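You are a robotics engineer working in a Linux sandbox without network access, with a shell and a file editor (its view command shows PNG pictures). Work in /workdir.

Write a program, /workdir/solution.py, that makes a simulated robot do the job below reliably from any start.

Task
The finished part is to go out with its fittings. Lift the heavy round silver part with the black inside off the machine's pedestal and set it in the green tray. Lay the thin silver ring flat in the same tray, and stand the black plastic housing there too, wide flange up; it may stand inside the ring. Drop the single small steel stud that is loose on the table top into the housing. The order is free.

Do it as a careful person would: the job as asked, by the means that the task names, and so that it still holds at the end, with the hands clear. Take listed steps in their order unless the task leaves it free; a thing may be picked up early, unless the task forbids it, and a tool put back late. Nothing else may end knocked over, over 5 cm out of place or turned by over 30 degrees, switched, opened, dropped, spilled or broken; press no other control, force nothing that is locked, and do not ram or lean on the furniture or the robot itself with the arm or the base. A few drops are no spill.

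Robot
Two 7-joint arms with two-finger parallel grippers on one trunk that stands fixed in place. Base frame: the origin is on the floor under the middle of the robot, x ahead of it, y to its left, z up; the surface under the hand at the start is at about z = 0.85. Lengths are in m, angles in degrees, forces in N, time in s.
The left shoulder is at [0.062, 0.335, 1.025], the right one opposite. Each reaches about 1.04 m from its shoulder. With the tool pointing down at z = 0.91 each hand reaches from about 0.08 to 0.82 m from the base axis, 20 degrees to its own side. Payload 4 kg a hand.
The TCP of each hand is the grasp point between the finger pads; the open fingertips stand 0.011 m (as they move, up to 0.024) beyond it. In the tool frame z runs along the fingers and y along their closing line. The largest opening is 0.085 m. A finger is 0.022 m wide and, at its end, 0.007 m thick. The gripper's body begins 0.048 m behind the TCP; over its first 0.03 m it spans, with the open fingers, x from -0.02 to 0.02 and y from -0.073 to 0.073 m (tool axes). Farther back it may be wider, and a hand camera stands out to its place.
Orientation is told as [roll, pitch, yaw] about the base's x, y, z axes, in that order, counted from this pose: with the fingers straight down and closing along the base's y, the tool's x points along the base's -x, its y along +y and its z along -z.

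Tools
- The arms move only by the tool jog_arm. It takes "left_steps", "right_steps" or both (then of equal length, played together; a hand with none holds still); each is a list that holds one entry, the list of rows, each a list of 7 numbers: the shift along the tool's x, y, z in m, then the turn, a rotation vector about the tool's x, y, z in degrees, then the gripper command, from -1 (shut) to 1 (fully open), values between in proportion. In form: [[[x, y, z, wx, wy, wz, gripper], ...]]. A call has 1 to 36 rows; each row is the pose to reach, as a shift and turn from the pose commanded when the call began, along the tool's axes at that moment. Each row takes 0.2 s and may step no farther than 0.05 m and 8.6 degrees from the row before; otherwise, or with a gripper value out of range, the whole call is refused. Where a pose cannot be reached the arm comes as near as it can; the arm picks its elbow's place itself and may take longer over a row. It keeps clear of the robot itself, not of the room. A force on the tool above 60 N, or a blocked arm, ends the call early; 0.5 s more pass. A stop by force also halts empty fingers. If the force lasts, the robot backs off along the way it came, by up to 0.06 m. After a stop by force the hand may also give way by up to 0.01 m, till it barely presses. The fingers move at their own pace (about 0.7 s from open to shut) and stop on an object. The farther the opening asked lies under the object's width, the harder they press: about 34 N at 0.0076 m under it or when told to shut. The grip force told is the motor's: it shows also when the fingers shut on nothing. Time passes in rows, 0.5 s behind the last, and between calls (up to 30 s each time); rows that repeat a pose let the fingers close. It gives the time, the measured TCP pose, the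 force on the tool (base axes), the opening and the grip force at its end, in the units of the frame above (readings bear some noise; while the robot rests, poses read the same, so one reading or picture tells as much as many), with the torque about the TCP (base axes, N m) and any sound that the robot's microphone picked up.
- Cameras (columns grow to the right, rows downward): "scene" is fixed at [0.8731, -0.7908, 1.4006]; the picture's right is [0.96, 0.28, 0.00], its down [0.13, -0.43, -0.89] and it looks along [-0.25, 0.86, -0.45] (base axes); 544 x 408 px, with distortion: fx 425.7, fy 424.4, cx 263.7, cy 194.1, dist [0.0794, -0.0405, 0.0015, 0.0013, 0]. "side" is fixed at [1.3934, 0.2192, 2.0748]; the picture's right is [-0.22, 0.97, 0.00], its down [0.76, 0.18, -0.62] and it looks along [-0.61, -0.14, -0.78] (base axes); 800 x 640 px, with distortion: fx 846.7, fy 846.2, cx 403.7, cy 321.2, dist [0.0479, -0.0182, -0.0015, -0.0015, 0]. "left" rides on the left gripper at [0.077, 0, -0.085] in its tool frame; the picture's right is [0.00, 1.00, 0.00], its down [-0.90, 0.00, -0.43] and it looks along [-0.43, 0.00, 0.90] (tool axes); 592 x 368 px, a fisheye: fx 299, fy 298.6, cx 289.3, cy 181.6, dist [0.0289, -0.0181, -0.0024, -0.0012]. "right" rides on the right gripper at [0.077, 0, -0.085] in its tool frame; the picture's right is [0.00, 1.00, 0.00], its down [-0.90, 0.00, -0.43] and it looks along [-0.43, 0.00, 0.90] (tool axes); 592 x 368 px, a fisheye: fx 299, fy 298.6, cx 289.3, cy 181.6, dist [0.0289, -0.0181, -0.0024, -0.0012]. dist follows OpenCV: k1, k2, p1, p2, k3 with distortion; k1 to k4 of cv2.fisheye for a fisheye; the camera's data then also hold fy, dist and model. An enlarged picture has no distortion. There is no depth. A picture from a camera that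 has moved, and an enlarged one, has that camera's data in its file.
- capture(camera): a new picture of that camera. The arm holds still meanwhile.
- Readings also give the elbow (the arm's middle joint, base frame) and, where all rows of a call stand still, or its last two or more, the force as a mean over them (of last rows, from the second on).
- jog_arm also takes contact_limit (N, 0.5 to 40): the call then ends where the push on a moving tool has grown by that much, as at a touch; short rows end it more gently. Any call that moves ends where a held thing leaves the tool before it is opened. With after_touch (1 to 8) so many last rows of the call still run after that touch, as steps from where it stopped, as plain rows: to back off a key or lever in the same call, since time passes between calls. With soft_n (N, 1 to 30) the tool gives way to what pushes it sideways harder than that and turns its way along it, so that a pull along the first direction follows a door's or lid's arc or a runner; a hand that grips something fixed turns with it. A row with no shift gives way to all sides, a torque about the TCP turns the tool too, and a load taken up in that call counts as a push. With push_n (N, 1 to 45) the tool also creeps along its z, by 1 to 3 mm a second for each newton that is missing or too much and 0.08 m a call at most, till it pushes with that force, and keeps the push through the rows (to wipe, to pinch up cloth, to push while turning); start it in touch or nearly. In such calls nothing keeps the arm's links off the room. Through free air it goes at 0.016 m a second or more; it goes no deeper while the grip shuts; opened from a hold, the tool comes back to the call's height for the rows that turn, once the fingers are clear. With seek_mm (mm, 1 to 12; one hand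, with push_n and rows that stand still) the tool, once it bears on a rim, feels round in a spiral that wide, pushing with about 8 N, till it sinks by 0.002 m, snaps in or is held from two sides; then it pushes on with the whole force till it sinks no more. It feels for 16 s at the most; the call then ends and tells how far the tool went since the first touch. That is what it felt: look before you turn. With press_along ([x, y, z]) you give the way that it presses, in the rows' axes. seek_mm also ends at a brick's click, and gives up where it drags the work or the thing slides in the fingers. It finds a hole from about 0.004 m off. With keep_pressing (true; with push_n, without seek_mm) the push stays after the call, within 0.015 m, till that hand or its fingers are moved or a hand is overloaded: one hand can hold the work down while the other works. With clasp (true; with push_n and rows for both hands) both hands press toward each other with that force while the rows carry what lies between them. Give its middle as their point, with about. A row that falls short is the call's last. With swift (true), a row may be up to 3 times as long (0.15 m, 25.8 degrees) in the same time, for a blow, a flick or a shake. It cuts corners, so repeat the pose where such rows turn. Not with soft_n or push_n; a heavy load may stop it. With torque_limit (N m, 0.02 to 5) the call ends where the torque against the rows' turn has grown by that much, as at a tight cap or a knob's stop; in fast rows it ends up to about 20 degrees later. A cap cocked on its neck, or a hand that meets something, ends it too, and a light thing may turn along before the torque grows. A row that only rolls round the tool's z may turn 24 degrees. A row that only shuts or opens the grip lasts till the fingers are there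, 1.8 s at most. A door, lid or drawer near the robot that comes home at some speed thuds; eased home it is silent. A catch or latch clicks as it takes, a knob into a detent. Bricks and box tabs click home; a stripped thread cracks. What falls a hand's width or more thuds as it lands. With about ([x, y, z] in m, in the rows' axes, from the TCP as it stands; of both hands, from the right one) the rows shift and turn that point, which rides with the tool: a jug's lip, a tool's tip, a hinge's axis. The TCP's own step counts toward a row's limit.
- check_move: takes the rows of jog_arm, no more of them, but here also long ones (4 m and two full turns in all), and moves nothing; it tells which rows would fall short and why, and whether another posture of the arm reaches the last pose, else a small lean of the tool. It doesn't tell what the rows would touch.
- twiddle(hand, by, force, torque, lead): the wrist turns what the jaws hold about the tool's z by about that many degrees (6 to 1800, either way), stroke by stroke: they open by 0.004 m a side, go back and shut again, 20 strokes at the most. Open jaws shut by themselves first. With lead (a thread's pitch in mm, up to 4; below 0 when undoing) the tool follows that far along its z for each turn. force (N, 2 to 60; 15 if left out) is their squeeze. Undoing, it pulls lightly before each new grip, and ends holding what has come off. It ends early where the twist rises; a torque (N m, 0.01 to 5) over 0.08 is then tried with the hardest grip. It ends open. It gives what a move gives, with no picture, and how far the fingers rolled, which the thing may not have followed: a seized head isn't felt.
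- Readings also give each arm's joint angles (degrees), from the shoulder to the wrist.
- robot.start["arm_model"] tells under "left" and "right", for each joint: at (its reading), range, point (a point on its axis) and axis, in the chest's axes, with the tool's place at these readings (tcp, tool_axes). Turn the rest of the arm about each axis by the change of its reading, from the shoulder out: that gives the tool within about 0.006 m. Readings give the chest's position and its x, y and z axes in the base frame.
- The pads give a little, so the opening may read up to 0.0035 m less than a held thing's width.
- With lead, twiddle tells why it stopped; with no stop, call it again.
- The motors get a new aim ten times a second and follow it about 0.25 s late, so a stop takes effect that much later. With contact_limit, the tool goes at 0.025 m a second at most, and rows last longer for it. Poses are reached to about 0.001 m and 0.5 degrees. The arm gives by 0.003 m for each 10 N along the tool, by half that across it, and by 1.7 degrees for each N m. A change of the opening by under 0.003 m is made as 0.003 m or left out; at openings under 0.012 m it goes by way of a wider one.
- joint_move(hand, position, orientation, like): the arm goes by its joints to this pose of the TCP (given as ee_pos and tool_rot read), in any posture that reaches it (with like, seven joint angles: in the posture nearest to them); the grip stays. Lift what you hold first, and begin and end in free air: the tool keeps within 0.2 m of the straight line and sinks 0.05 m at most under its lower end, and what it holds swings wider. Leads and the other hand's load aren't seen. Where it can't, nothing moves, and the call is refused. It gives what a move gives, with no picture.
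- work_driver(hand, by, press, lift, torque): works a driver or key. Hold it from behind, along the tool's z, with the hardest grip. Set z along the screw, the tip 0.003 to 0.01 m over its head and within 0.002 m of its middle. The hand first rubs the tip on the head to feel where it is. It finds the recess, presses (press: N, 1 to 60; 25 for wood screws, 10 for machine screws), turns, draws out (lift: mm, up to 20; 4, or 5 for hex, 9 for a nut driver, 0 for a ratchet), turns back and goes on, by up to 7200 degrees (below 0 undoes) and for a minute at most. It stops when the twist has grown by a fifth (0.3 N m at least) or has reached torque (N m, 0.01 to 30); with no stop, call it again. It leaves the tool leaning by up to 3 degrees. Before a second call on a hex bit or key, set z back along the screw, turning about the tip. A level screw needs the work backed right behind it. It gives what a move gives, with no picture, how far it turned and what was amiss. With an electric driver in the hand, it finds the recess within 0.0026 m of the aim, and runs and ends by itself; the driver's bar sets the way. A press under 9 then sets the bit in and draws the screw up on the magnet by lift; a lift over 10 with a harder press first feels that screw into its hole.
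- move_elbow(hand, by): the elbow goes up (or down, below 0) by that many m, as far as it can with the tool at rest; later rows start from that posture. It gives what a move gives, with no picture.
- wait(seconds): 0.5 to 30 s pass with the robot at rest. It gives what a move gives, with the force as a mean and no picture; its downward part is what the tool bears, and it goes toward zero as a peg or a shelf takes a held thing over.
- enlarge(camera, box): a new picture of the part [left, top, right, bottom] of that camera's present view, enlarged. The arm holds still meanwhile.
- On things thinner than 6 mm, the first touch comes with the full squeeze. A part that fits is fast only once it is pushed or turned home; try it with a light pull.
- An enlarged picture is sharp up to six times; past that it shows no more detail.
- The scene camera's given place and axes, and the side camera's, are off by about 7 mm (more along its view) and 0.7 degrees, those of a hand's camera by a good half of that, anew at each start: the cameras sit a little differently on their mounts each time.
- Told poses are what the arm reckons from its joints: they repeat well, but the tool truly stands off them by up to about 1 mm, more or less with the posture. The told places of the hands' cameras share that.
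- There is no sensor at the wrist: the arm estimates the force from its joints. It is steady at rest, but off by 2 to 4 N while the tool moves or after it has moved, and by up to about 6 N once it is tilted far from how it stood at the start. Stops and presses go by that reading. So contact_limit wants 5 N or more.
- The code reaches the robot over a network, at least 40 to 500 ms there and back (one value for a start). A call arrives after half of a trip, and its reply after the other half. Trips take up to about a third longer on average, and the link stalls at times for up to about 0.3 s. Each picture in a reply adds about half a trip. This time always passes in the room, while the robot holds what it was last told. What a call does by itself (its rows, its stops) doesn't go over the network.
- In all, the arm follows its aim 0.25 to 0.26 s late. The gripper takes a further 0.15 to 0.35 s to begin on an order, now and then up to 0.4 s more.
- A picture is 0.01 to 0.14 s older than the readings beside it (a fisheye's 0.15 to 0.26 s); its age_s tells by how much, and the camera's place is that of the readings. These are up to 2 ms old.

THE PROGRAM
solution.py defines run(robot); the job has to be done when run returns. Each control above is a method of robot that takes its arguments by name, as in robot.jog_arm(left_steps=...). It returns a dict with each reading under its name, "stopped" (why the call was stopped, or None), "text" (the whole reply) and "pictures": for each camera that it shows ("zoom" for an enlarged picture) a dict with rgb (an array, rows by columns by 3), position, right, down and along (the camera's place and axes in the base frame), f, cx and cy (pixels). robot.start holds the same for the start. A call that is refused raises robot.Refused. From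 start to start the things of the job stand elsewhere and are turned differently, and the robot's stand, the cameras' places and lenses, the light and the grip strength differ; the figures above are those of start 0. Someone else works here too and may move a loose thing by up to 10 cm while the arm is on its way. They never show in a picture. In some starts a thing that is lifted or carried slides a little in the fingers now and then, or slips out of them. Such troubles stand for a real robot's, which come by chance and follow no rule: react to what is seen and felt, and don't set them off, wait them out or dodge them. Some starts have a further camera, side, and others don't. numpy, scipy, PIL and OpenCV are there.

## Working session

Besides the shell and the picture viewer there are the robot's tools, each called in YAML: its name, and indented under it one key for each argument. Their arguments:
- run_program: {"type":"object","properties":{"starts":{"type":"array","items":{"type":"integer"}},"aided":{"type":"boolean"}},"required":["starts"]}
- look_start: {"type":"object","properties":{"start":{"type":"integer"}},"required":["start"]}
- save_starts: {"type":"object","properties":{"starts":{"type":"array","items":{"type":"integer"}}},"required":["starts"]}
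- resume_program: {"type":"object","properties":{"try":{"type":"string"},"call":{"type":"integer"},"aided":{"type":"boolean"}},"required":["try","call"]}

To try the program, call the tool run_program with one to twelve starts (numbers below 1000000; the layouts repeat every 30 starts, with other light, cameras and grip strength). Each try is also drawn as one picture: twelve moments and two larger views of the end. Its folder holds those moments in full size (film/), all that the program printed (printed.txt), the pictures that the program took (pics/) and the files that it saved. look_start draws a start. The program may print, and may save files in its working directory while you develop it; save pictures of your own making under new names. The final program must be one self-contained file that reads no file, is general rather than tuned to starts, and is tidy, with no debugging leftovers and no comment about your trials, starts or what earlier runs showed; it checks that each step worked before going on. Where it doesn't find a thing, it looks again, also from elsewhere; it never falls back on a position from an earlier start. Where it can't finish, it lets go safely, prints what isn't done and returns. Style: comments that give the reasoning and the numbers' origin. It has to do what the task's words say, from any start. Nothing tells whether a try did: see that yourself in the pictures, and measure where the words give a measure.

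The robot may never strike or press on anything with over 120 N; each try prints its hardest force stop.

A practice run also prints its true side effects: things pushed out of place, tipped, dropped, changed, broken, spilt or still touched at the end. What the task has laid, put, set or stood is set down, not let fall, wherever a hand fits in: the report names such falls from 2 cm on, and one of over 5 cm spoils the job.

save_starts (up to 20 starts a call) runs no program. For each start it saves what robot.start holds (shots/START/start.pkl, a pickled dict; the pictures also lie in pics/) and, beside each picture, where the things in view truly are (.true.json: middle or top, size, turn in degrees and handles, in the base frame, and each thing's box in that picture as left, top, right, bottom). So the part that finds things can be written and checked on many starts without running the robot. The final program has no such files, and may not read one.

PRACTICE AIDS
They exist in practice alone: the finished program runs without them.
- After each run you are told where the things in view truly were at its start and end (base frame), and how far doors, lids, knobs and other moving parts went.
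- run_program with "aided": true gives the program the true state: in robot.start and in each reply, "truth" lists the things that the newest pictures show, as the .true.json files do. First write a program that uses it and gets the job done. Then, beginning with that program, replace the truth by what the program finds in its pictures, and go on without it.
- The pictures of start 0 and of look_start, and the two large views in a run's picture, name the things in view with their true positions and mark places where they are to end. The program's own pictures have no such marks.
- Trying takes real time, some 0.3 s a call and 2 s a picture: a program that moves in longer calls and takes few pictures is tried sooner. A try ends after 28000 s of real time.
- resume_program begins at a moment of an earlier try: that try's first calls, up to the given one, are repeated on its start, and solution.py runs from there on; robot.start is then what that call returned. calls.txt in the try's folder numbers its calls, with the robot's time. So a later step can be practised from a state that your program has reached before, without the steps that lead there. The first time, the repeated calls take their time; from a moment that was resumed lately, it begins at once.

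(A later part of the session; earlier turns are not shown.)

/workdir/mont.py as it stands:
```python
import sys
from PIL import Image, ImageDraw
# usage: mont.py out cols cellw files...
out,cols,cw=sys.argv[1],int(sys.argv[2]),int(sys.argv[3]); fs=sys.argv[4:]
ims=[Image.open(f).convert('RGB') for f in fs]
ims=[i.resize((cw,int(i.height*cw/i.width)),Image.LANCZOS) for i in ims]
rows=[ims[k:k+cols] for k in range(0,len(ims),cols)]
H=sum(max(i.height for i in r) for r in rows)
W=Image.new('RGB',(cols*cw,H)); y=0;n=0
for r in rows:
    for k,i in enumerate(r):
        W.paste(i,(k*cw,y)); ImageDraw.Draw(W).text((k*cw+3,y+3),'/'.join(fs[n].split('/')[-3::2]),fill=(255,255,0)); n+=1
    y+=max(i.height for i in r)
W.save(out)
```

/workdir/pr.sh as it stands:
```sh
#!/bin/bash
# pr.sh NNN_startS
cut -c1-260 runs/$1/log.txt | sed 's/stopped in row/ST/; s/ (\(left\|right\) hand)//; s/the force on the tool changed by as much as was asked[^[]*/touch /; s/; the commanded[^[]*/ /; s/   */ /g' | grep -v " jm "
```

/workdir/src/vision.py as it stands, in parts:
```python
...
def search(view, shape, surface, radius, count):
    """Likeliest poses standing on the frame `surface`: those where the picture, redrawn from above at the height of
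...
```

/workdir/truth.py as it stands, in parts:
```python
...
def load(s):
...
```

```bash
cd /workdir && ./pr.sh 036_start21 | cut -c1-190 | awk '$1>290' | sed -n 1,90p
```

```text
 290.4 #175 r [ 0.4534 -0.3266 0.8764] [0.2, 0.0, -90.1] w0.0133 g20.0 F[-0.1, -1.6, -0.6] [2, 24, 2, 111, -1, 45, 91]
 298.2 #176 r [0.4279 0.0628 0.9995] [-0.1, 0.0, -90.1] w0.0133 g19.8 F[0.9, -1.2, 0.1] [45, 34, -3, 69, 1, 78, 42]
 299.2 #177 r [0.4276 0.0901 0.9992] [-0.1, -0.1, -90.1] w0.0133 g19.6 F[0.3, -1.7, 0.5] [47, 36, -3, 64, 2, 80, 40]
 300.3 unmoved housing: [0.4282 0.0845 0.854 ] t0.0 y-44.5 0.72 0.0015 | true None
 305.1 #180 r [0.428 0.0904 0.9209] [-0.1, 0.0, -90.1] w0.0133 g19.5 F[0.9, -0.8, 1.0] [47, 40, -3, 73, 2, 68, 40]
 311.7 inside stud: None 2.0799 | true None
 317.9 arc ring: [0.429 0.0746 0.854 ] t0.0 y89.9 0.9184 | true None
 323.0 sighting round part: [ 0.9262 -0.1354 0.9623] t1.4 y131.6 0.825 | true None
 325.9 measured round part: [ 0.9259 -0.1361 0.962 ] t1.1 y-47.8 0.85 | true None
 331.5 #201 r [ 0.8571 -0.1371 1.0901] [0.0, 46.9, 179.8] w0.0853 g0.1 F[-0.1, -2.0, -0.9] [44, 68, 104, 53, -90, 69, 14]
 338.8 #206 r [ 0.921 -0.1358 1.0119] [-0.4, 47.0, 179.8] w0.0691 g0.1 F[2.8, -1.4, 1.7] ST 12: touch [36, 74, 100, 42, -93, 61, 8]
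 340.6 #207 r [ 0.9196 -0.1374 1.0146] [-0.3, 47.0, 179.8] w0.0608 g20.2 F[0.7, -2.2, 2.4] [36, 74, 100, 42, -92, 62, 8]
 341.8 #208 r [ 0.9202 -0.1365 1.0151] [0.7, 46.2, -179.5] w0.0605 g19.5 F[-0.4, -1.4, -7.3] [36, 74, 100, 39, -91, 62, 6]
 343.8 #209 r [ 0.9041 -0.1396 1.0318] [0.1, 47.2, -179.8] w0.0 g15.4 F[0.4, -1.5, -0.6] ST 4: the held thing left the tool [39, 72, 99, 46, -91, 62, 11]
 345.0 #210 r [ 0.9041 -0.1395 1.0316] [0.2, 47.2, -179.7] w0.0 g15.5 F[0.3, -1.4, -0.5] [39, 72, 99, 46, -91, 62, 11]
 346.8 #211 r [ 0.9043 -0.1391 1.0914] [0.1, 47.1, -179.7] w0.0 g16.7 F[2.0, -1.1, 0.5] [35, 67, 99, 36, -87, 66, 5]
 349.2 sighting round part: [ 0.9236 -0.1387 0.9621] t2.2 y73.2 0.8417 | true None
 352.0 measured round part: [ 0.924 -0.1393 0.9614] t1.5 y-47.0 0.8 | true None
 354.2 #220 r [ 0.8542 -0.1408 1.0894] [-0.4, 46.9, 179.6] w0.0853 g0.1 F[1.1, -1.7, -0.5] [44, 68, 104, 55, -91, 69, 15]
 361.6 #225 r [ 0.9186 -0.1404 1.0119] [-0.4, 47.1, 179.5] w0.0691 g0.1 F[1.0, -0.9, 0.6] ST 12: touch [37, 75, 101, 43, -94, 62, 9]
 363.1 #226 r [ 0.9174 -0.1394 1.0135] [-0.3, 47.3, 179.6] w0.0608 g19.4 F[2.0, -1.3, 3.4] [37, 75, 101, 44, -94, 62, 9]
 364.3 #227 r [ 0.9181 -0.1398 1.0143] [0.5, 46.2, -179.3] w0.0608 g19.2 F[2.0, -1.2, -8.4] [36, 74, 101, 41, -93, 63, 8]
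 366.4 #228 r [ 0.9018 -0.1419 1.0312] [0.1, 47.2, -179.5] w0.0 g16.3 F[1.2, -0.7, 0.1] ST 4: the held thing left the tool [39, 72, 100, 48, -93, 63, 13]
 367.6 #229 r [ 0.9017 -0.1418 1.0308] [0.1, 47.1, -179.4] w0.0 g16.6 F[1.1, -0.9, 0.1] [39, 72, 100, 48, -93, 63, 13]
 369.4 #230 r [ 0.9017 -0.1419 1.091 ] [0.1, 47.1, -179.4] w0.0 g15.9 F[0.8, -1.6, 0.6] [35, 67, 100, 38, -88, 67, 6]
 371.6 sighting round part: [ 0.9251 -0.1399 0.9618] t2.4 y74.5 0.8333 | true None
 374.4 measured round part: [ 0.9255 -0.1407 0.9612] t1.2 y134.1 0.8167 | true None
 376.6 #239 r [ 0.8558 -0.1422 1.0893] [-0.1, 46.8, 179.9] w0.0853 g0.1 F[1.5, 0.1, 0.7] [44, 67, 103, 54, -90, 68, 15]
 384.1 #244 r [ 0.9197 -0.1415 1.0116] [-0.2, 46.8, 179.8] w0.0691 g0.0 F[2.5, -0.8, 1.4] ST 12: touch [36, 74, 99, 42, -92, 61, 9]
 385.6 #245 r [ 0.9185 -0.1402 1.0131] [-0.5, 46.9, 179.5] w0.0612 g20.4 F[-0.8, 0.1, 2.0] [36, 74, 99, 43, -92, 61, 9]
 386.9 #246 r [ 0.9196 -0.1407 1.0136] [0.1, 46.3, -179.9] w0.0612 g20.1 F[1.2, 0.8, -8.3] [36, 74, 98, 41, -91, 62, 8]
 388.6 #247 r [ 0.9022 -0.1458 1.0308] [-0.4, 47.6, -179.9] w0.0 g12.7 F[1.6, -0.9, 0.0] ST 4: the held thing left the tool [39, 72, 98, 49, -92, 61, 14]
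 389.8 #248 r [ 0.9021 -0.1454 1.0307] [-0.3, 47.5, -179.8] w0.0 g12.6 F[1.3, -0.5, 1.2] [39, 72, 98, 49, -92, 61, 14]
 391.6 #249 r [ 0.902 -0.1463 1.0902] [-0.2, 47.4, -179.8] w0.0 g13.0 F[0.2, -1.2, 1.2] [36, 67, 98, 39, -87, 66, 8]
 393.9 sighting round part: [ 0.9238 -0.1396 0.963 ] t2.5 y74.5 0.8417 | true None
 396.8 measured round part: [ 0.9245 -0.1403 0.962 ] t1.5 y134.2 0.825 | true None
 398.9 #258 r [ 0.8549 -0.1407 1.0895] [0.2, 46.7, -179.9] w0.0853 g0.2 F[0.9, -0.8, -0.1] [44, 68, 104, 54, -90, 69, 15]
 406.7 #263 r [ 0.9194 -0.1405 1.0113] [-0.2, 47.4, 179.7] w0.0695 g0.7 F[2.1, -1.0, 1.1] ST 12: touch [37, 74, 99, 44, -93, 61, 9]
 408.5 #264 r [ 0.9181 -0.14 1.0129] [-0.1, 47.0, 179.6] w0.0612 g19.7 F[2.4, 0.0, 3.2] [37, 74, 99, 43, -92, 61, 8]
 409.7 #265 r [ 0.9189 -0.1402 1.0132] [0.2, 46.0, -179.6] w0.0612 g19.1 F[0.9, 1.4, -8.0] [36, 74, 99, 41, -92, 62, 8]
 411.9 #266 r [ 0.9011 -0.1458 1.0311] [0.1, 46.8, -179.7] w0.0 g16.8 F[0.3, -1.8, 0.7] ST 4: the held thing left the tool [39, 72, 98, 48, -91, 62, 13]
 413.0 #267 r [ 0.9011 -0.145 1.0305] [0.1, 46.8, -179.6] w0.0 g16.0 F[0.9, -1.3, 1.3] [39, 72, 98, 48, -91, 62, 13]
 414.8 #268 r [ 0.9008 -0.1452 1.0906] [0.1, 46.8, -179.6] w0.0 g16.6 F[0.6, -2.0, 0.1] [35, 67, 99, 38, -87, 67, 6]
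 417.4 sighting round part: [ 0.9259 -0.14 0.9618] t2.9 y136.0 0.8167 | true None
 420.3 measured round part: [ 0.9258 -0.1411 0.9615] t1.3 y-104.8 0.825 | true None
 422.5 #277 r [ 0.8571 -0.1419 1.0896] [0.0, 47.0, -179.9] w0.0853 g0.1 F[0.7, -2.3, -0.3] [44, 68, 104, 54, -91, 68, 15]
 430.1 #282 r [ 0.9202 -0.1405 1.011 ] [0.0, 47.4, -180.0] w0.0691 g0.2 F[2.1, -1.2, 1.0] ST 12: touch [37, 75, 101, 43, -95, 62, 9]
 431.7 #283 r [ 0.9194 -0.1404 1.0125] [-0.1, 47.1, 179.8] w0.0616 g19.6 F[2.5, -1.1, 3.3] [36, 75, 101, 43, -94, 62, 9]
 432.9 #284 r [ 0.9197 -0.1403 1.0127] [-0.1, 45.9, 179.9] w0.0616 g19.9 F[1.1, -0.4, -8.2] [35, 74, 101, 40, -93, 63, 7]
 434.5 #285 r [ 0.8972 -0.1489 1.0172] [-0.3, 46.1, 179.8] w0.0612 g19.5 F[1.1, 2.6, -10.6] [40, 73, 100, 50, -94, 63, 14]
 436.1 #286 r [ 0.8745 -0.1611 1.0179] [0.5, 45.7, -179.7] w0.0612 g18.7 F[-0.1, 0.1, -13.0] [43, 73, 101, 58, -95, 64, 19]
 438.0 #287 r [ 0.8692 -0.1627 1.0326] [0.1, 49.6, -179.9] w0.0 g14.5 F[1.1, -1.0, -0.3] ST 1: the held thing left the tool [45, 72, 101, 64, -97, 61, 24]
 439.2 #288 r [ 0.8692 -0.1626 1.0326] [0.1, 49.6, -179.9] w0.0 g14.2 F[0.8, -1.1, -1.0] [45, 72, 101, 64, -97, 61, 24]
 441.2 #289 r [ 0.8693 -0.1632 1.0927] [0.0, 49.6, -179.9] w0.0 g14.1 F[1.5, -1.5, -0.7] [43, 68, 103, 56, -93, 65, 19]
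 443.5 sighting round part: [ 0.8521 -0.1678 0.9762] t5.4 y12.5 0.6571 | true None
 446.2 measured round part: [ 0.8665 -0.1698 0.961 ] t15.9 y17.8 0.9048 | true None
 448.5 #298 r [ 0.7807 -0.172 1.0897] [0.0, 46.9, 179.9] w0.085 g0.1 F[0.4, -1.5, -0.6] [54, 67, 109, 76, -93, 71, 30]
 456.2 #303 r [ 0.8524 -0.1767 1.0071] [-17.8, 58.4, 166.4] w0.0691 g0.1 F[0.7, -1.2, 3.0] ST 12: touch [50, 76, 98, 84, -122, 57, 44]
 457.8 #304 r [ 0.8518 -0.1787 1.0074] [-18.4, 58.5, 165.8] w0.0612 g19.6 F[-0.2, -2.9, 4.3] [50, 76, 98, 85, -123, 57, 44]
 459.0 #305 r [ 0.8523 -0.1742 1.0116] [-2.1, 62.2, 178.8] w0.0612 g20.0 F[0.1, 1.1, -10.8] [53, 79, 101, 85, -120, 52, 45]
 460.0 #306 r [ 0.8485 -0.1771 1.017 ] [-1.2, 64.6, 179.3] w0.0612 g19.8 F[0.7, 1.5, -13.7] [54, 80, 101, 87, -123, 51, 47]
 461.0 #307 r [ 0.8436 -0.1779 1.0222] [-2.2, 67.3, 178.3] w0.0612 g19.6 F[0.6, 1.3, -15.1] [55, 81, 102, 90, -128, 50, 50]
 462.0 #308 r [ 0.8394 -0.184 1.03 ] [-0.7, 69.4, 179.2] w0.0612 g19.6 F[0.8, -0.8, -11.2] [56, 82, 103, 92, -131, 50, 52]
 463.9 #309 r [ 0.8385 -0.1821 1.0407] [-1.4, 69.8, 178.7] w0.0612 g19.7 F[0.7, -2.1, -14.5] [56, 81, 104, 92, -130, 51, 51]
 464.9 #310 r [ 0.8386 -0.1827 1.051 ] [-1.4, 69.8, 178.8] w0.0612 g19.4 F[1.5, -1.0, -14.1] [56, 80, 104, 91, -129, 51, 51]
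 468.8 #311 r [ 0.6828 -0.183 1.0538] [-0.9, 45.1, -162.5] w0.0 g12.3 F[-0.9, -0.3, -0.6] ST 15: the held thing left the tool [59, 59, 105, 100, -98, 79, 67]
 470.7 #312 r [ 0.6831 -0.1829 1.0516] [-0.7, 45.1, -162.3] w0.0 g15.4 F[0.3, -2.6, -0.2] [59, 59, 105, 100, -98, 79, 67]
 472.5 #313 r [ 0.6828 -0.1827 1.112 ] [-0.7, 45.1, -162.3] w0.0 g14.1 F[1.6, -0.7, -0.6] [59, 55, 108, 92, -92, 81, 61]
 481.3 sighting round part: [ 0.6553 -0.1743 0.8904] t22.1 y156.3 0.575 | true None
 490.7 measured round part: [ 0.6564 -0.182 0.8958] t20.1 y-35.9 0.5917 | true None
 497.9 #329 r [ 0.6229 -0.1689 0.9737] [11.1, -15.7, 173.9] w0.0745 g0.1 F[-0.7, -0.3, 0.3] ['right OOR: row 8 (row 8: joint 6 at its end (1 is at the shoulder); short by 0.021 m and 1.0 deg
```

```bash
cd /workdir && for r in runs/03[3-6]_* runs/02[5-9]_* runs/03[0-2]_*; do [ -f $r/log.txt ] || continue; grep -B1 "held thing left" $r/log.txt | grep -v '^--' | sed "s/^/$(basename $r) /; s/stopped in row/ST/; s/ (\(left\|right\) hand)//; s/the held thing left.*/LEFT/; s/   */ /g" | cut -c1-130 | sed 's/\] *\[[-0-9, ]*$/]/'; done
```

```text
033_start60 241.0 #134 l [0.4301 0.0336 0.924 ] [-4.0, -1.7, 8.8] w0.0428 g31.3 F[-1.2, 1.7, 7.5] [20, 29, -25, 95, 13, 54, 121]
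033_start60 242.8 #135 l [0.4329 0.0298 0.9648] [0.2, -0.6, 8.9] w0.026 g33.3 F[0.9, 1.5, 2.8] ST 3: LEFT
033_start60 426.1 #241 r [ 0.9002 -0.1475 1.018 ] [0.1, 46.7, -179.6] w0.0611 g31.9 F[-2.0, 3.8, -8.9]
033_start60 428.4 #242 r [ 0.8776 -0.1585 1.0358] [0.2, 47.4, -179.9] w0.0 g27.5 F[-1.0, 1.9, 1.5] ST 5: LEFT
033_start61 171.4 #104 l [0.3712 0.3544 0.9141] [-5.1, 3.2, 55.8] w0.0404 g33.9 F[-1.6, 2.2, 3.2] [-10, 10, 0, 123, -8, 45, 140]
033_start61 172.7 #105 l [0.3716 0.3487 0.9613] [0.2, 0.0, 55.7] w0.0288 g34.8 F[-0.5, 0.8, -2.6] ST 4: LEFT
033_start61 439.9 #273 r [ 0.6199 -0.1585 1.0686] [-0.2, 46.3, -145.1] w0.0 g28.9 F[-1.2, 1.8, -2.2]
033_start61 440.5 #274 r [ 0.6202 -0.1586 1.0648] [-0.2, 46.2, -145.1] w0.0 g28.5 F[-1.6, 2.5, -1.8] ST 1: LEFT
033_start62 508.4 #276 r [ 0.6194 -0.1124 0.9464] [-0.4, 47.3, -145.2] w0.0622 g22.6 F[3.3, -0.8, -12.9]
033_start62 510.2 #277 r [ 0.592 -0.1028 0.9474] [0.7, 44.9, -137.1] w0.0063 g2.0 F[-0.1, 1.7, 0.1] ST 4: LEFT
033_start62 644.1 #363 r [ 0.4174 -0.0438 0.9036] [-3.1, 8.9, -151.0] w0.0622 g22.4 F[1.4, 1.4, -1.1] [40, 23, 4, 107, -5, 41, -4]
033_start62 646.1 #364 r [ 0.4173 -0.047 0.9365] [-3.0, 9.4, -151.2] w0.0155 g22.5 F[-1.2, -2.8, 8.6] ST 2: LEFT
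033_start67 305.6 #194 r [ 0.6199 -0.1593 0.9473] [-0.3, 46.9, -145.3] w0.062 g40.4 F[-0.4, 0.7, -14.1]
033_start67 308.7 #195 r [ 0.5217 -0.139 0.9486] [2.2, 37.0, -117.6] w0.0 g15.6 F[0.2, 2.0, -2.9] ST 12: LEFT
033_start73 299.1 #184 r [ 0.8739 -0.1536 1.0175] [1.6, 45.7, -178.8] w0.0607 g31.8 F[0.0, -2.7, -12.6]
033_start73 300.4 #185 r [ 0.8696 -0.1562 1.0318] [0.3, 49.2, -179.6] w0.0149 g24.3 F[-0.9, -0.8, 0.2] ST 1: LEFT
033_start73 332.1 #209 r [ 0.8656 -0.1577 1.0579] [-0.2, 53.1, 179.5] w0.0612 g34.3 F[0.4, -2.1, -16.1]
033_start73 333.5 #210 r [ 0.8057 -0.1571 1.064 ] [-0.5, 50.5, 179.3] w0.0391 g1.9 F[0.1, -2.1, -1.4] ST 5: LEFT
036_start14 95.7 #54 r [ 0.4855 -0.2424 0.9225] [-11.2, 0.1, -74.0] w0.008 g24.6 F[1.5, 0.5, -6.1] [2, 33, -15, 88, 8, 72, 87]
036_start14 97.9 #55 r [ 0.3798 -0.2592 0.923 ] [-10.4, -0.2, -59.5] w0.0 g20.5 F[2.8, 0.8, -0.4] ST 8: LEFT
036_start14 432.4 #226 r [ 0.9223 -0.0873 1.0136] [0.4, 46.2, -179.6] w0.0615 g24.6 F[-1.0, -0.2, -8.3]
036_start14 434.7 #227 r [ 0.8993 -0.0912 1.0354] [-0.6, 47.2, -179.7] w0.01 g2.4 F[0.2, -2.5, -1.2] ST 5: LEFT
036_start14 460.3 #245 r [ 0.9191 -0.0945 1.0173] [0.2, 46.1, -180.0] w0.0615 g25.1 F[-2.1, 0.7, -8.7]
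036_start14 463.0 #246 r [ 0.8943 -0.1068 1.0407] [0.0, 47.4, -179.8] w0.0 g14.1 F[-0.9, -1.3, -0.6] ST 5: LEFT
036_start14 491.7 #265 r [ 0.8838 -0.1163 1.0201] [0.4, 51.1, -179.6] w0.0615 g24.6 F[1.2, -2.4, -15.0]
036_start14 493.6 #266 r [ 0.8766 -0.1204 1.0332] [-0.4, 52.1, 179.7] w0.0015 g2.0 F[0.6, -1.7, 0.3] ST 2: LEFT
036_start14 494.4 #267 r [ 0.8769 -0.1207 1.0335] [-0.5, 51.9, 179.7] w0.0 g19.0 F[0.5, -0.7, -0.9] ST 1: LEFT
036_start14 538.4 #293 r [ 0.6196 -0.1355 0.9428] [-0.3, 47.3, -145.0] w0.0612 g24.3 F[0.3, -1.9, -12.4]
036_start14 539.9 #294 r [ 0.5892 -0.1249 0.9445] [1.8, 43.7, -135.8] w0.0512 g0.1 F[0.1, -1.9, 0.7] ST 4: LEFT
036_start15 89.2 #54 r [ 0.5675 -0.1291 0.8766] [-11.4, 0.0, -74.1] w0.0085 g23.1 F[-0.6, -1.7, 1.8] [13, 50, -18, 63, 12, 79, 77]
036_start15 90.7 #55 r [ 0.5676 -0.1293 0.9237] [-10.9, 0.1, -74.0] w0.0 g16.5 F[-2.4, -1.2, 0.7] ST 4: LEFT
036_start15 129.9 #79 r [ 0.5653 -0.1283 0.9242] [-10.9, -0.2, -73.9] w0.0105 g0.4 F[-1.9, -0.8, -1.4]
036_start15 130.6 #80 r [ 0.5608 -0.1293 0.9229] [-10.9, -0.2, -73.9] w0.0 g17.7 F[-0.5, -1.4, 0.1] ST 1: LEFT
036_start15 414.6 #236 r [ 0.9227 -0.0864 1.0125] [0.1, 46.3, 179.9] w0.0619 g22.8 F[-2.5, -1.0, -5.0]
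036_start15 417.2 #237 r [ 0.8975 -0.0901 1.035 ] [-0.1, 48.3, -179.5] w0.0177 g3.4 F[-0.9, -1.2, 2.4] ST 5: LEFT
036_start18 361.4 #168 r [ 0.9288 -0.106 1.0155] [-4.8, 51.9, 176.5] w0.0616 g25.3 F[0.7, 0.3, 2.9] [40, 75, 97, 45, -94, 54, 8]
036_start18 364.1 #169 r [ 0.9285 -0.1077 1.0354] [0.1, 52.4, -180.0] w0.0152 g26.0 F[-0.8, 1.7, 0.7] ST 3: LEFT
036_start18 397.2 #189 r [ 0.9311 -0.1056 1.0179] [-0.4, 52.3, 179.7] w0.0616 g25.8 F[-1.6, 1.7, -7.9]
036_start18 399.0 #190 r [ 0.924 -0.1115 1.038 ] [0.1, 53.5, 180.0] w0.0 g21.0 F[-1.9, 1.6, 2.3] ST 2: LEFT
036_start21 167.2 #101 l [0.3521 0.3705 0.9313] [0.2, 0.1, 137.5] w0.0313 g19.6 F[-2.1, 1.2, -0.6] [-5, 7, 4, 123, -1, 50, 52]
036_start21 168.6 #102 l [0.3521 0.3705 0.9773] [-0.1, 0.2, 137.6] w0.0 g16.0 F[-2.4, 0.4, -1.9] ST 4: LEFT
036_start21 341.8 #208 r [ 0.9202 -0.1365 1.0151] [0.7, 46.2, -179.5] w0.0605 g19.5 F[-0.4, -1.4, -7.3]
036_start21 343.8 #209 r [ 0.9041 -0.1396 1.0318] [0.1, 47.2, -179.8] w0.0 g15.4 F[0.4, -1.5, -0.6] ST 4: LEFT
036_start21 364.3 #227 r [ 0.9181 -0.1398 1.0143] [0.5, 46.2, -179.3] w0.0608 g19.2 F[2.0, -1.2, -8.4]
036_start21 366.4 #228 r [ 0.9018 -0.1419 1.0312] [0.1, 47.2, -179.5] w0.0 g16.3 F[1.2, -0.7, 0.1] ST 4: LEFT
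036_start21 386.9 #246 r [ 0.9196 -0.1407 1.0136] [0.1, 46.3, -179.9] w0.0612 g20.1 F[1.2, 0.8, -8.3] [36, 74, 98, 41, -91, 62, 8]
036_start21 388.6 #247 r [ 0.9022 -0.1458 1.0308] [-0.4, 47.6, -179.9] w0.0 g12.7 F[1.6, -0.9, 0.0] ST 4: LEFT
036_start21 409.7 #265 r [ 0.9189 -0.1402 1.0132] [0.2, 46.0, -179.6] w0.0612 g19.1 F[0.9, 1.4, -8.0] [36, 74, 99, 41, -92, 62, 8]
036_start21 411.9 #266 r [ 0.9011 -0.1458 1.0311] [0.1, 46.8, -179.7] w0.0 g16.8 F[0.3, -1.8, 0.7] ST 4: LEFT
036_start21 436.1 #286 r [ 0.8745 -0.1611 1.0179] [0.5, 45.7, -179.7] w0.0612 g18.7 F[-0.1, 0.1, -13.0]
036_start21 438.0 #287 r [ 0.8692 -0.1627 1.0326] [0.1, 49.6, -179.9] w0.0 g14.5 F[1.1, -1.0, -0.3] ST 1: LEFT
036_start21 464.9 #310 r [ 0.8386 -0.1827 1.051 ] [-1.4, 69.8, 178.8] w0.0612 g19.4 F[1.5, -1.0, -14.1]
036_start21 468.8 #311 r [ 0.6828 -0.183 1.0538] [-0.9, 45.1, -162.5] w0.0 g12.3 F[-0.9, -0.3, -0.6] ST 15: LEFT
036_start22 338.0 #189 r [ 0.9218 -0.1348 1.0135] [0.4, 45.9, -179.5] w0.0616 g30.9 F[2.0, -0.8, -6.7]
036_start22 340.2 #190 r [ 0.902 -0.1386 1.0314] [0.1, 47.0, -179.6] w0.0 g24.7 F[3.5, 0.7, 1.5] ST 5: LEFT
036_start22 365.9 #209 r [ 0.898 -0.1467 1.018 ] [-0.2, 46.2, 179.9] w0.0619 g29.9 F[2.8, 0.1, -8.6]
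036_start22 368.1 #210 r [ 0.8769 -0.1544 1.0338] [-0.4, 47.1, 180.0] w0.0 g24.2 F[1.3, 0.4, 1.0] ST 5: LEFT
036_start23 539.2 #279 r [ 0.9221 -0.1376 1.0142] [-0.3, 46.0, -179.9] w0.0616 g42.6 F[-2.6, 1.4, -5.8]
036_start23 541.6 #280 r [ 0.8973 -0.1422 1.0303] [0.0, 47.1, -179.6] w0.0 g28.6 F[-1.9, -0.2, 3.0] ST 5: LEFT
036_start24 368.5 #203 r [ 0.9227 -0.1376 1.014 ] [0.2, 45.7, -179.6] w0.0616 g31.0 F[-2.9, 3.3, -9.7]
036_start24 371.0 #204 r [ 0.8974 -0.1449 1.0352] [-0.4, 47.3, -180.0] w0.0008 g1.2 F[-3.4, -1.0, 1.5] ST 5: LEFT
036_start24 372.4 #205 r [ 0.8975 -0.1444 1.0352] [-0.6, 47.2, 179.8] w0.0 g21.7 F[-1.8, 0.0, 2.6] [40, 72, 100, 49, -93, 63, 13]
036_start24 373.5 #206 r [ 0.8981 -0.1442 1.0546] [-0.5, 46.8, 179.9] w0.0 g25.8 F[-1.7, -1.0, -3.1] ST 3: LEFT
036_start24 401.6 #226 r [ 0.8708 -0.1633 1.064 ] [-0.1, 51.6, 180.0] w0.0612 g31.3 F[-1.4, 0.2, -17.4]
036_start24 403.8 #227 r [ 0.8064 -0.164 1.0666] [-0.1, 49.6, -179.9] w0.0 g23.5 F[0.7, 0.6, -2.5] ST 5: LEFT
036_start24 433.2 #248 r [ 0.8268 -0.1658 1.0556] [-0.9, 56.0, 179.0] w0.062 g31.4 F[-1.3, 0.2, -16.3]
036_start24 437.3 #249 r [ 0.6644 -0.1657 1.0589] [-0.7, 45.5, -157.8] w0.0136 g1.5 F[-1.1, 0.8, -3.5] ST 17: LEFT
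036_start27 306.8 #184 r [ 0.9219 -0.0862 1.0135] [-0.1, 46.3, 179.8] w0.0616 g29.6 F[-0.4, 2.0, -8.0]
036_start27 308.8 #185 r [ 0.9011 -0.0912 1.0309] [-0.3, 47.2, 180.0] w0.0 g22.8 F[0.2, 0.8, 0.7] ST 5: LEFT
036_start27 331.3 #204 r [ 0.9004 -0.0973 1.0174] [0.2, 46.9, -179.5] w0.0612 g28.5 F[0.8, 3.4, -9.9] [41, 73, 99, 44, -89, 61, 6]
036_start27 333.4 #205 r [ 0.8759 -0.1093 1.0353] [-0.1, 47.7, 179.9] w0.0 g24.4 F[-2.8, -2.1, 1.0] ST 5: LEFT
036_start29 364.9 #183 r [ 0.9227 -0.1369 1.0132] [-0.1, 46.1, -180.0] w0.062 g27.8 F[-2.4, 0.2, -6.9]
036_start29 367.5 #184 r [ 0.8984 -0.1466 1.0361] [0.0, 47.2, -179.9] w0.0208 g4.0 F[-9.7, -2.0, 9.5] ST 5: LEFT
036_start29 401.2 #204 r [ 0.9044 -0.1437 1.0194] [-1.1, 51.0, 179.2] w0.0612 g27.2 F[0.0, 1.5, -11.0]
036_start29 403.7 #205 r [ 0.881 -0.1604 1.0354] [-0.7, 52.1, 179.0] w0.0148 g28.1 F[0.0, -2.7, 0.3] ST 5: LEFT
```

View /workdir/runs/036_start21/film.png

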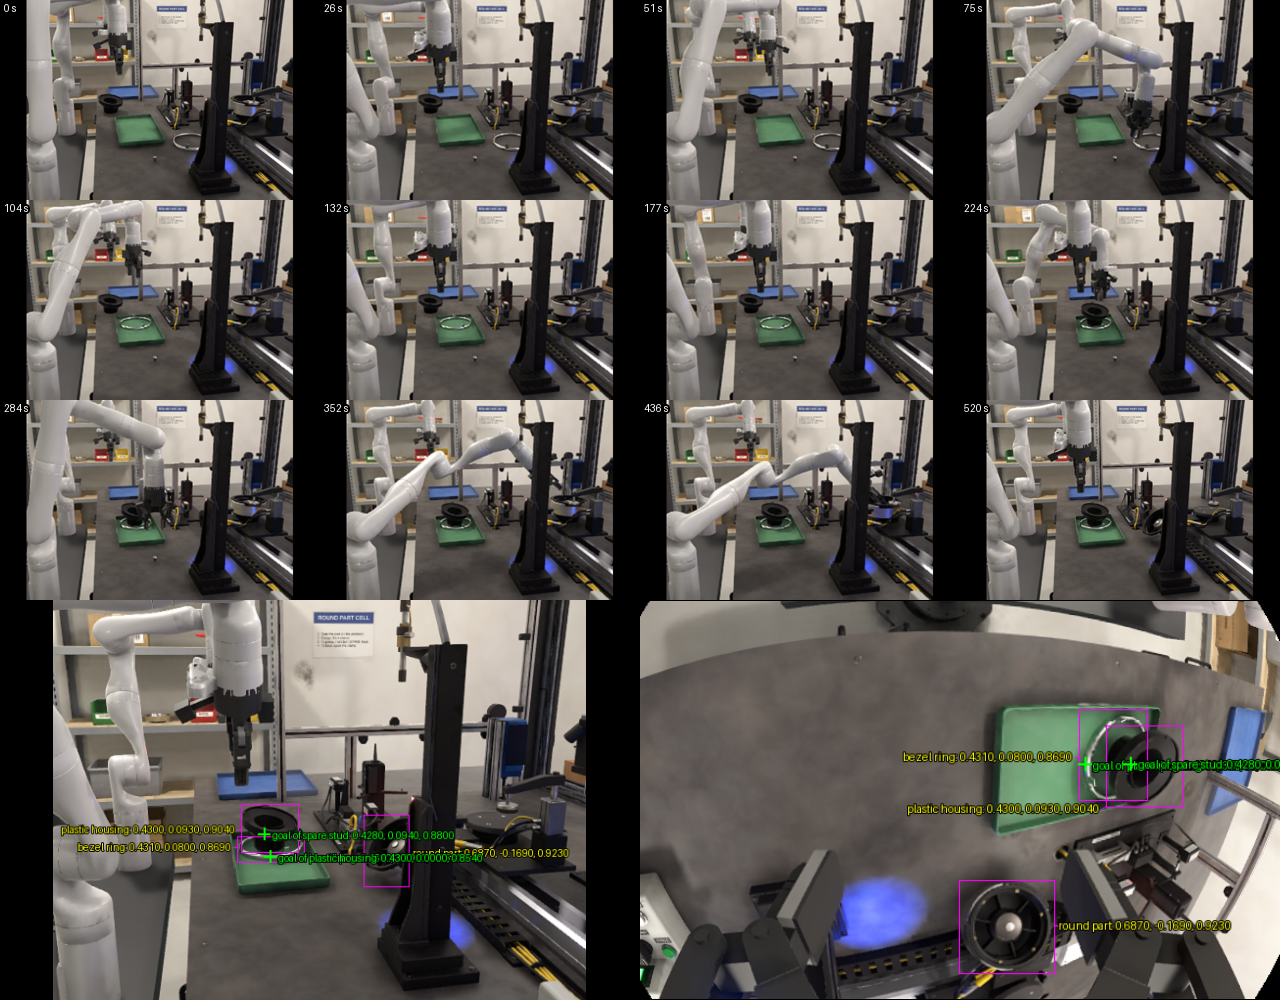

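```bash
cd /workdir && diff <(sed -n '/def find_on_machine/,/def take_from_table/p' src_v2/job.py) <(sed -n '/def find_on_machine/,/def take_from_table/p' src/job.py); cat > g1.py <<'E'
import re,glob,json,os,numpy as np
for r in sorted(glob.glob('runs/033_*')+glob.glob('runs/036_*')):
    n=int(r.split('start')[1])%30
    T=[t for f in glob.glob(f'shots/{n}/pics/*.true.json') for t in (lambda j:j if isinstance(j,list) else j.get('things',j.get('truth')))(json.load(open(f))) if t['name']=='round part'][0]
    L=[l for l in open(r+'/log.txt') if ' jm ' not in l]
    first=True
    for i,l in enumerate(L):
        m=re.match(r'\s*([\d.]+)\s+#\d+ r \[([^\]]*)\] \[([^\]]*)\] w([\d.]+) g([\d.]+)',l)
        if not m: continue
        p=np.array(m[2].split(),float)
        if p[0]>.84 and 0.058<float(m[4])<0.066 and 'touch' in L[i-1] or (p[0]>.84 and 0.058<float(m[4])<0.066 and 'w0.085' in L[i-1]):
            meas=[x for x in L[:i] if 'measured round part' in x][-1]
            q=np.array(re.search(r'\[([^\]]*)\]',meas)[1].split(),float); yaw=float(re.search(r' y(\S+)',meas)[1]); tilt=float(re.search(r' t(\S+)',meas)[1])
            k=next((j for j in range(1,25) if i+j<len(L) and ('left the tool' in L[i+j] or 'in hand' in L[i+j] or ' w0.0 ' in L[i+j])),None)
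            out='held' if k and 'in hand' in L[i+k] else f'lost at move {k}'
            e=np.round((q[:2]-T['centre'][:2])*1000,1) if first and T['centre'][0]<.95 else '' 
            print(os.path.basename(r),f"g{float(m[5]):4.0f} w{m[4]} part {q} t{tilt} y%60={yaw%60:4.0f} tcp-part {np.round((p-q)*1000,1)} err {e}",out)
            first=False
E
python3 g1.py
```

```text
67,68c67
<         part = with_yaw(part, 0)
<         hand = part @ Pose([-0.0064, 0, 0.038], tool(0, HUB_LEAN))
---
>         hand = part @ turned(-part.yaw) @ Pose([-0.0064, 0, 0.038], tool(0, HUB_LEAN))
74c73
<                 yaw = np.degrees(np.arccos(np.clip((self.tray(PART_PLACE)[0] - 0.42) / 0.226, -0.6, 0.6)))
---
>                 yaw = part.yaw + np.degrees(np.arccos(np.clip((self.tray(PART_PLACE)[0] - 0.42) / 0.226, -0.6, 0.6)))
79c78
<     def take_from_table(self, part):
---
>     def take_from_table(self, part, place):
```

```bash
cd /workdir && python3 g1.py 2>&1 | tail -60; head -c 600 shots/21/pics/000_side.true.json; ls shots/21/pics
```

```text
{"time_s": 0.0, "things": [{"name": "round part", "centre": [0.93, -0.135, 0.992], "size": [0.157, 0.15, 0.06], "yaw": -90.0, "tilt": 0, "foot_top_z": [0.962, 1.022], "box": [200, 204, 276, 261]}, {"name": "outfeed tray", "top": [0.43, 0.0, 0.854], "size": [0.344, 0.184], "yaw": -90.0}, {"name": "bezel ring", "centre": [0.644, -0.193, 0.865], "size": [0.171, 0.168, 0.03], "yaw": 6.0, "tilt": 0, "foot_top_z": [0.85, 0.88], "box": [333, 275, 408, 322]}, {"name": "plastic housing", "centre": [0.316, 0.337, 0.9], "size": [0.161, 0.144, 0.1], "yaw": -85.0, "tilt": 0, "foot_top_z": [0.85, 0.95], "bo000_left.json
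000_left.png
000_left.true.json
000_right.json
000_right.png
000_right.true.json
000_scene.json
000_scene.png
000_scene.true.json
000_side.json
000_side.png
000_side.true.json
```

```bash
cd /workdir && grep -n "touch\|0\.06[0-9]* g" runs/036_start21/log.txt | sed -n '/0\.92/p' | head -3 | cut -c1-250; sed -i "s/'touch' in L\[i-1\]/'changed by' in L[i-1]/; s/'w0.085' in L\[i-1\]/False/" g1.py; python3 g1.py
```

```text
60: 338.8   #206 r [ 0.921  -0.1358  1.0119] [-0.4, 47.0, 179.8] w0.0691 g0.1 F[2.8, -1.4, 1.7] stopped in row 12 (right hand): the force on the tool changed by as much as was asked; the  [36, 74, 100, 42, -93, 61, 8]
62: 341.8   #208 r [ 0.9202 -0.1365  1.0151] [0.7, 46.2, -179.5] w0.0605 g19.5 F[-0.4, -1.4, -7.3]   [36, 74, 100, 39, -91, 62, 6]
96: 430.1   #282 r [ 0.9202 -0.1405  1.011 ] [0.0, 47.4, -180.0] w0.0691 g0.2 F[2.1, -1.2, 1.0] stopped in row 12 (right hand): the force on the tool changed by as much as was asked; the  [37, 75, 101, 43, -95, 62, 9]
033_start60 g  34 w0.0615 part [ 0.9269 -0.1375  0.964 ] t1.1 y%60=  12 tcp-part [-4.7  0.2 48.8] err [-3.1 -2.5] lost at move 3
033_start60 g  33 w0.0615 part [ 0.8993 -0.1573  0.9679] t6.3 y%60=  12 tcp-part [-9.4 -3.9 47.5] err  held
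033_start61 g  34 w0.0616 part [ 0.9276 -0.1357  0.9633] t1.1 y%60=  13 tcp-part [-5.6 -1.  49.8] err [-2.4 -0.7] lost at move 9
033_start62 g  23 w0.0622 part [ 0.9286 -0.0873  0.9631] t0.5 y%60=  12 tcp-part [-5.9 -0.1 50. ] err [-1.4 -2.3] lost at move 11
033_start63 g  30 w0.0619 part [ 0.9287 -0.1871  0.9632] t0.9 y%60=  12 tcp-part [-5.5 -0.7 49.7] err [-1.3 -2.1] held
033_start65 g  40 w0.0619 part [ 0.9286 -0.1374  0.963 ] t0.8 y%60=  12 tcp-part [-5.5 -0.5 49.9] err [-1.4 -2.4] held
033_start66 g  32 w0.062 part [ 0.9283 -0.0881  0.9631] t0.9 y%60=  12 tcp-part [-5.2  0.8 49.5] err [-1.7 -3.1] held
033_start67 g  41 w0.062 part [ 0.9279 -0.1365  0.9636] t1.2 y%60=  12 tcp-part [-4.7 -1.  49.5] err [-2.1 -1.5] lost at move 10
033_start68 g  40 w0.062 part [ 0.9279 -0.1372  0.9628] t1.0 y%60=  12 tcp-part [-5.7  0.6 49.7] err [-2.1 -2.2] held
033_start69 g  42 w0.0619 part [ 0.9281 -0.1861  0.964 ] t1.0 y%60=  12 tcp-part [-5.4 -0.8 48.9] err [-1.9 -1.1] held
033_start70 g  34 w0.0615 part [ 0.9402 -0.107   0.9675] t5.3 y%60=   8 tcp-part [-9.1 -1.5 49.6] err  held
033_start71 g  39 w0.062 part [ 0.9283 -0.1356  0.9624] t1.0 y%60=  12 tcp-part [-6.  -0.3 49.7] err [-1.7 -0.6] held
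033_start73 g  33 w0.0612 part [ 0.926  -0.1342  0.9622] t1.1 y%60=  12 tcp-part [-6.3 -1.1 48.4] err [-4.  -0.2] lost at move 4
033_start73 g  34 w0.0612 part [ 0.8826 -0.1515  0.963 ] t6.6 y%60=  13 tcp-part [-9.9 -5.1 48.6] err  lost at move 6
036_start14 g  24 w0.062 part [ 0.928  -0.0873  0.9632] t0.9 y%60=  12 tcp-part [-6.  0. 50.] err [-2.  -2.3] lost at move 2
036_start14 g  25 w0.0615 part [ 0.9239 -0.0931  0.9667] t3.2 y%60=  15 tcp-part [-5.2 -1.3 50.4] err  lost at move 2
036_start14 g  25 w0.0615 part [ 0.9126 -0.1036  0.9673] t4.8 y%60=  16 tcp-part [-6.8 -3.4 48.9] err  lost at move 3
036_start14 g  25 w0.0615 part [ 0.8688 -0.1206  0.9646] t16.2 y%60=  24 tcp-part [-14.7  -9.8  44.6] err  lost at move 11
036_start15 g  23 w0.0619 part [ 0.9284 -0.086   0.9623] t1.0 y%60=  12 tcp-part [-6.  -0.4 50.1] err [-1.6 -1. ] lost at move 2
036_start15 g  23 w0.0619 part [ 0.9159 -0.0882  0.967 ] t2.8 y%60=  13 tcp-part [-6.4 -1.  47.3] err  held
036_start16 g  30 w0.0619 part [ 0.9285 -0.1371  0.9634] t1.2 y%60=  12 tcp-part [-5.1 -0.2 49.7] err [-1.5 -3.1] held
036_start18 g  25 w0.0616 part [ 0.9388 -0.1036  0.9665] t5.6 y%60=  10 tcp-part [-10.   -2.4  49. ] err  lost at move 1
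036_start18 g  26 w0.0616 part [ 0.9405 -0.1049  0.9667] t5.7 y%60=  10 tcp-part [-9.7 -2.5 48.5] err  lost at move 2
036_start18 g  26 w0.0616 part [ 0.9448 -0.1085  0.967 ] t6.1 y%60=  10 tcp-part [-8.9 -3.4 48.5] err  held
036_start20 g  44 w0.062 part [ 0.9288 -0.0862  0.9628] t0.8 y%60=  12 tcp-part [-6.1 -0.6 50.3] err [-1.2 -1.2] held
036_start21 g  20 w0.0608 part [ 0.9259 -0.1361  0.962 ] t1.1 y%60=  12 tcp-part [-6.3 -1.3 52.6] err [-4.1 -1.1] lost at move 2
036_start21 g  19 w0.0608 part [ 0.924  -0.1393  0.9614] t1.5 y%60=  13 tcp-part [-6.6 -0.1 52.1] err  lost at move 2
036_start21 g  20 w0.0612 part [ 0.9255 -0.1407  0.9612] t1.2 y%60=  14 tcp-part [-7.   0.5 51.9] err  lost at move 2
036_start21 g  20 w0.0612 part [ 0.9245 -0.1403  0.962 ] t1.5 y%60=  14 tcp-part [-6.4  0.3 50.9] err  lost at move 2
036_start21 g  20 w0.0616 part [ 0.9258 -0.1411  0.9615] t1.3 y%60=  15 tcp-part [-6.4  0.7 51. ] err  lost at move 4
036_start21 g  20 w0.0612 part [ 0.8665 -0.1698  0.961 ] t15.9 y%60=  18 tcp-part [-14.7  -8.9  46.4] err  lost at move 7
036_start22 g  30 w0.0616 part [ 0.9285 -0.1347  0.962 ] t0.8 y%60=  12 tcp-part [-7.1 -0.8 51.1] err [-1.5  0.3] lost at move 2
036_start22 g  31 w0.0619 part [ 0.9258 -0.137   0.9629] t1.4 y%60=  14 tcp-part [-4.2 -1.  49.2] err  lost at move 3
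036_start22 g  30 w0.0616 part [ 0.9007 -0.149   0.9671] t5.8 y%60=  15 tcp-part [-9.1 -4.1 48.1] err  held
036_start23 g  42 w0.0616 part [ 0.9276 -0.138   0.963 ] t1.0 y%60=  12 tcp-part [-5.9  0.5 51. ] err [-2.4 -3. ] lost at move 2
036_start23 g  43 w0.0619 part [ 0.9284 -0.142   0.963 ] t1.2 y%60=  13 tcp-part [-5.5  0.5 50.4] err  held
036_start24 g  32 w0.0616 part [ 0.9274 -0.1375  0.9638] t1.0 y%60=  12 tcp-part [-5.6  0.3 49.6] err [-2.6 -2.5] lost at move 2
036_start24 g  32 w0.0612 part [ 0.9197 -0.1437  0.9677] t4.6 y%60=  14 tcp-part [-8.6 -3.  49.7] err  lost at move 6
036_start26 g  29 w0.0619 part [ 0.9287 -0.1363  0.9633] t1.2 y%60=  12 tcp-part [-5.5 -0.3 49.5] err [-1.3 -1.3] held
036_start27 g  30 w0.0616 part [ 0.928  -0.0863  0.9624] t0.8 y%60=  12 tcp-part [-6.4  0.1 50.8] err [-2.  -1.3] lost at move 2
036_start27 g  29 w0.0616 part [ 0.9281 -0.0903  0.963 ] t1.2 y%60=  13 tcp-part [-5.7  0.6 50. ] err  lost at move 3
036_start27 g  30 w0.0616 part [ 0.8977 -0.1086  0.9679] t5.9 y%60=  14 tcp-part [-8.5 -3.4 46.7] err  held
036_start29 g  27 w0.062 part [ 0.9276 -0.1368  0.9638] t1.1 y%60=  12 tcp-part [-5.4 -0.1 49.2] err [-2.4 -1.8] lost at move 2
036_start29 g  27 w0.0616 part [ 0.9119 -0.1448  0.9689] t5.0 y%60=  13 tcp-part [-7.8 -4.3 47.7] err  lost at move 2
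036_start29 g  28 w0.0616 part [ 0.8966 -0.1563  0.9675] t6.2 y%60=  10 tcp-part [-8.6 -4.8 47.8] err  held
```

```bash
cd /workdir && ls runs/036_start21/pics/*.png | tail -14 | tr '\n' ' '; ls runs/036_start21/film; ls runs/036_start14/pics/*.png | tail -30 | tr '\n' ' '
```

```text
runs/036_start21/pics/314_right.png runs/036_start21/pics/315_zoom.png runs/036_start21/pics/318_left.png runs/036_start21/pics/332_right.png runs/036_start21/pics/333_zoom.png runs/036_start21/pics/336_right.png runs/036_start21/pics/337_zoom.png runs/036_start21/pics/340_left.png runs/036_start21/pics/358_right.png runs/036_start21/pics/362_right.png runs/036_start21/pics/363_zoom.png runs/036_start21/pics/366_right.png runs/036_start21/pics/367_zoom.png runs/036_start21/pics/369_left.png 00_0s.png
01_26s.png
02_51s.png
03_75s.png
04_104s.png
05_132s.png
06_177s.png
07_224s.png
08_284s.png
09_352s.png
10_436s.png
11_520s.png
runs/036_start14/pics/273_zoom.png runs/036_start14/pics/276_right.png runs/036_start14/pics/277_zoom.png runs/036_start14/pics/280_left.png runs/036_start14/pics/292_right.png runs/036_start14/pics/293_zoom.png runs/036_start14/pics/296_right.png runs/036_start14/pics/297_zoom.png runs/036_start14/pics/300_left.png runs/036_start14/pics/313_right.png runs/036_start14/pics/314_zoom.png runs/036_start14/pics/317_right.png runs/036_start14/pics/318_zoom.png runs/036_start14/pics/322_left.png runs/036_start14/pics/345_right.png runs/036_start14/pics/348_right.png runs/036_start14/pics/349_zoom.png runs/036_start14/pics/353_right.png runs/036_start14/pics/354_zoom.png runs/036_start14/pics/356_left.png runs/036_start14/pics/360_right.png runs/036_start14/pics/368_left.png runs/036_start14/pics/370_right.png runs/036_start14/pics/371_zoom.png runs/036_start14/pics/380_right.png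 runs/036_start14/pics/383_right.png runs/036_start14/pics/384_zoom.png runs/036_start14/pics/387_right.png runs/036_start14/pics/388_zoom.png runs/036_start14/pics/390_left.png 
```

```bash
cd /workdir && cat x4.py x5.py; python3 mont.py m.png 3 520 runs/036_start14/pics/{273,277,293,297,314,318}_zoom.png
```

```text
def _run(robot):
    job=Job(robot)
    job.calibrate(job.right)
    try: job.set_part()
    except Trouble as t: print(t)
    job.right.stand_by()

def _run(robot):
    job=Job(robot); arm=job.right
    arm.mount=np.array([-0.0008,-0.0002,0.0013,0.2179,-0.1584,-0.2518]); job.tray=upright([0.4208,0.0008,0.85],90); job.pedestal=np.array([0.9792,-0.1872,0.962])
    job.poses[PART]=upright([0.735,-0.214,1.01]); arm.opening=0
    try: job.set_part()
    except Trouble as t: print(t)
    job.right.stand_by()
```

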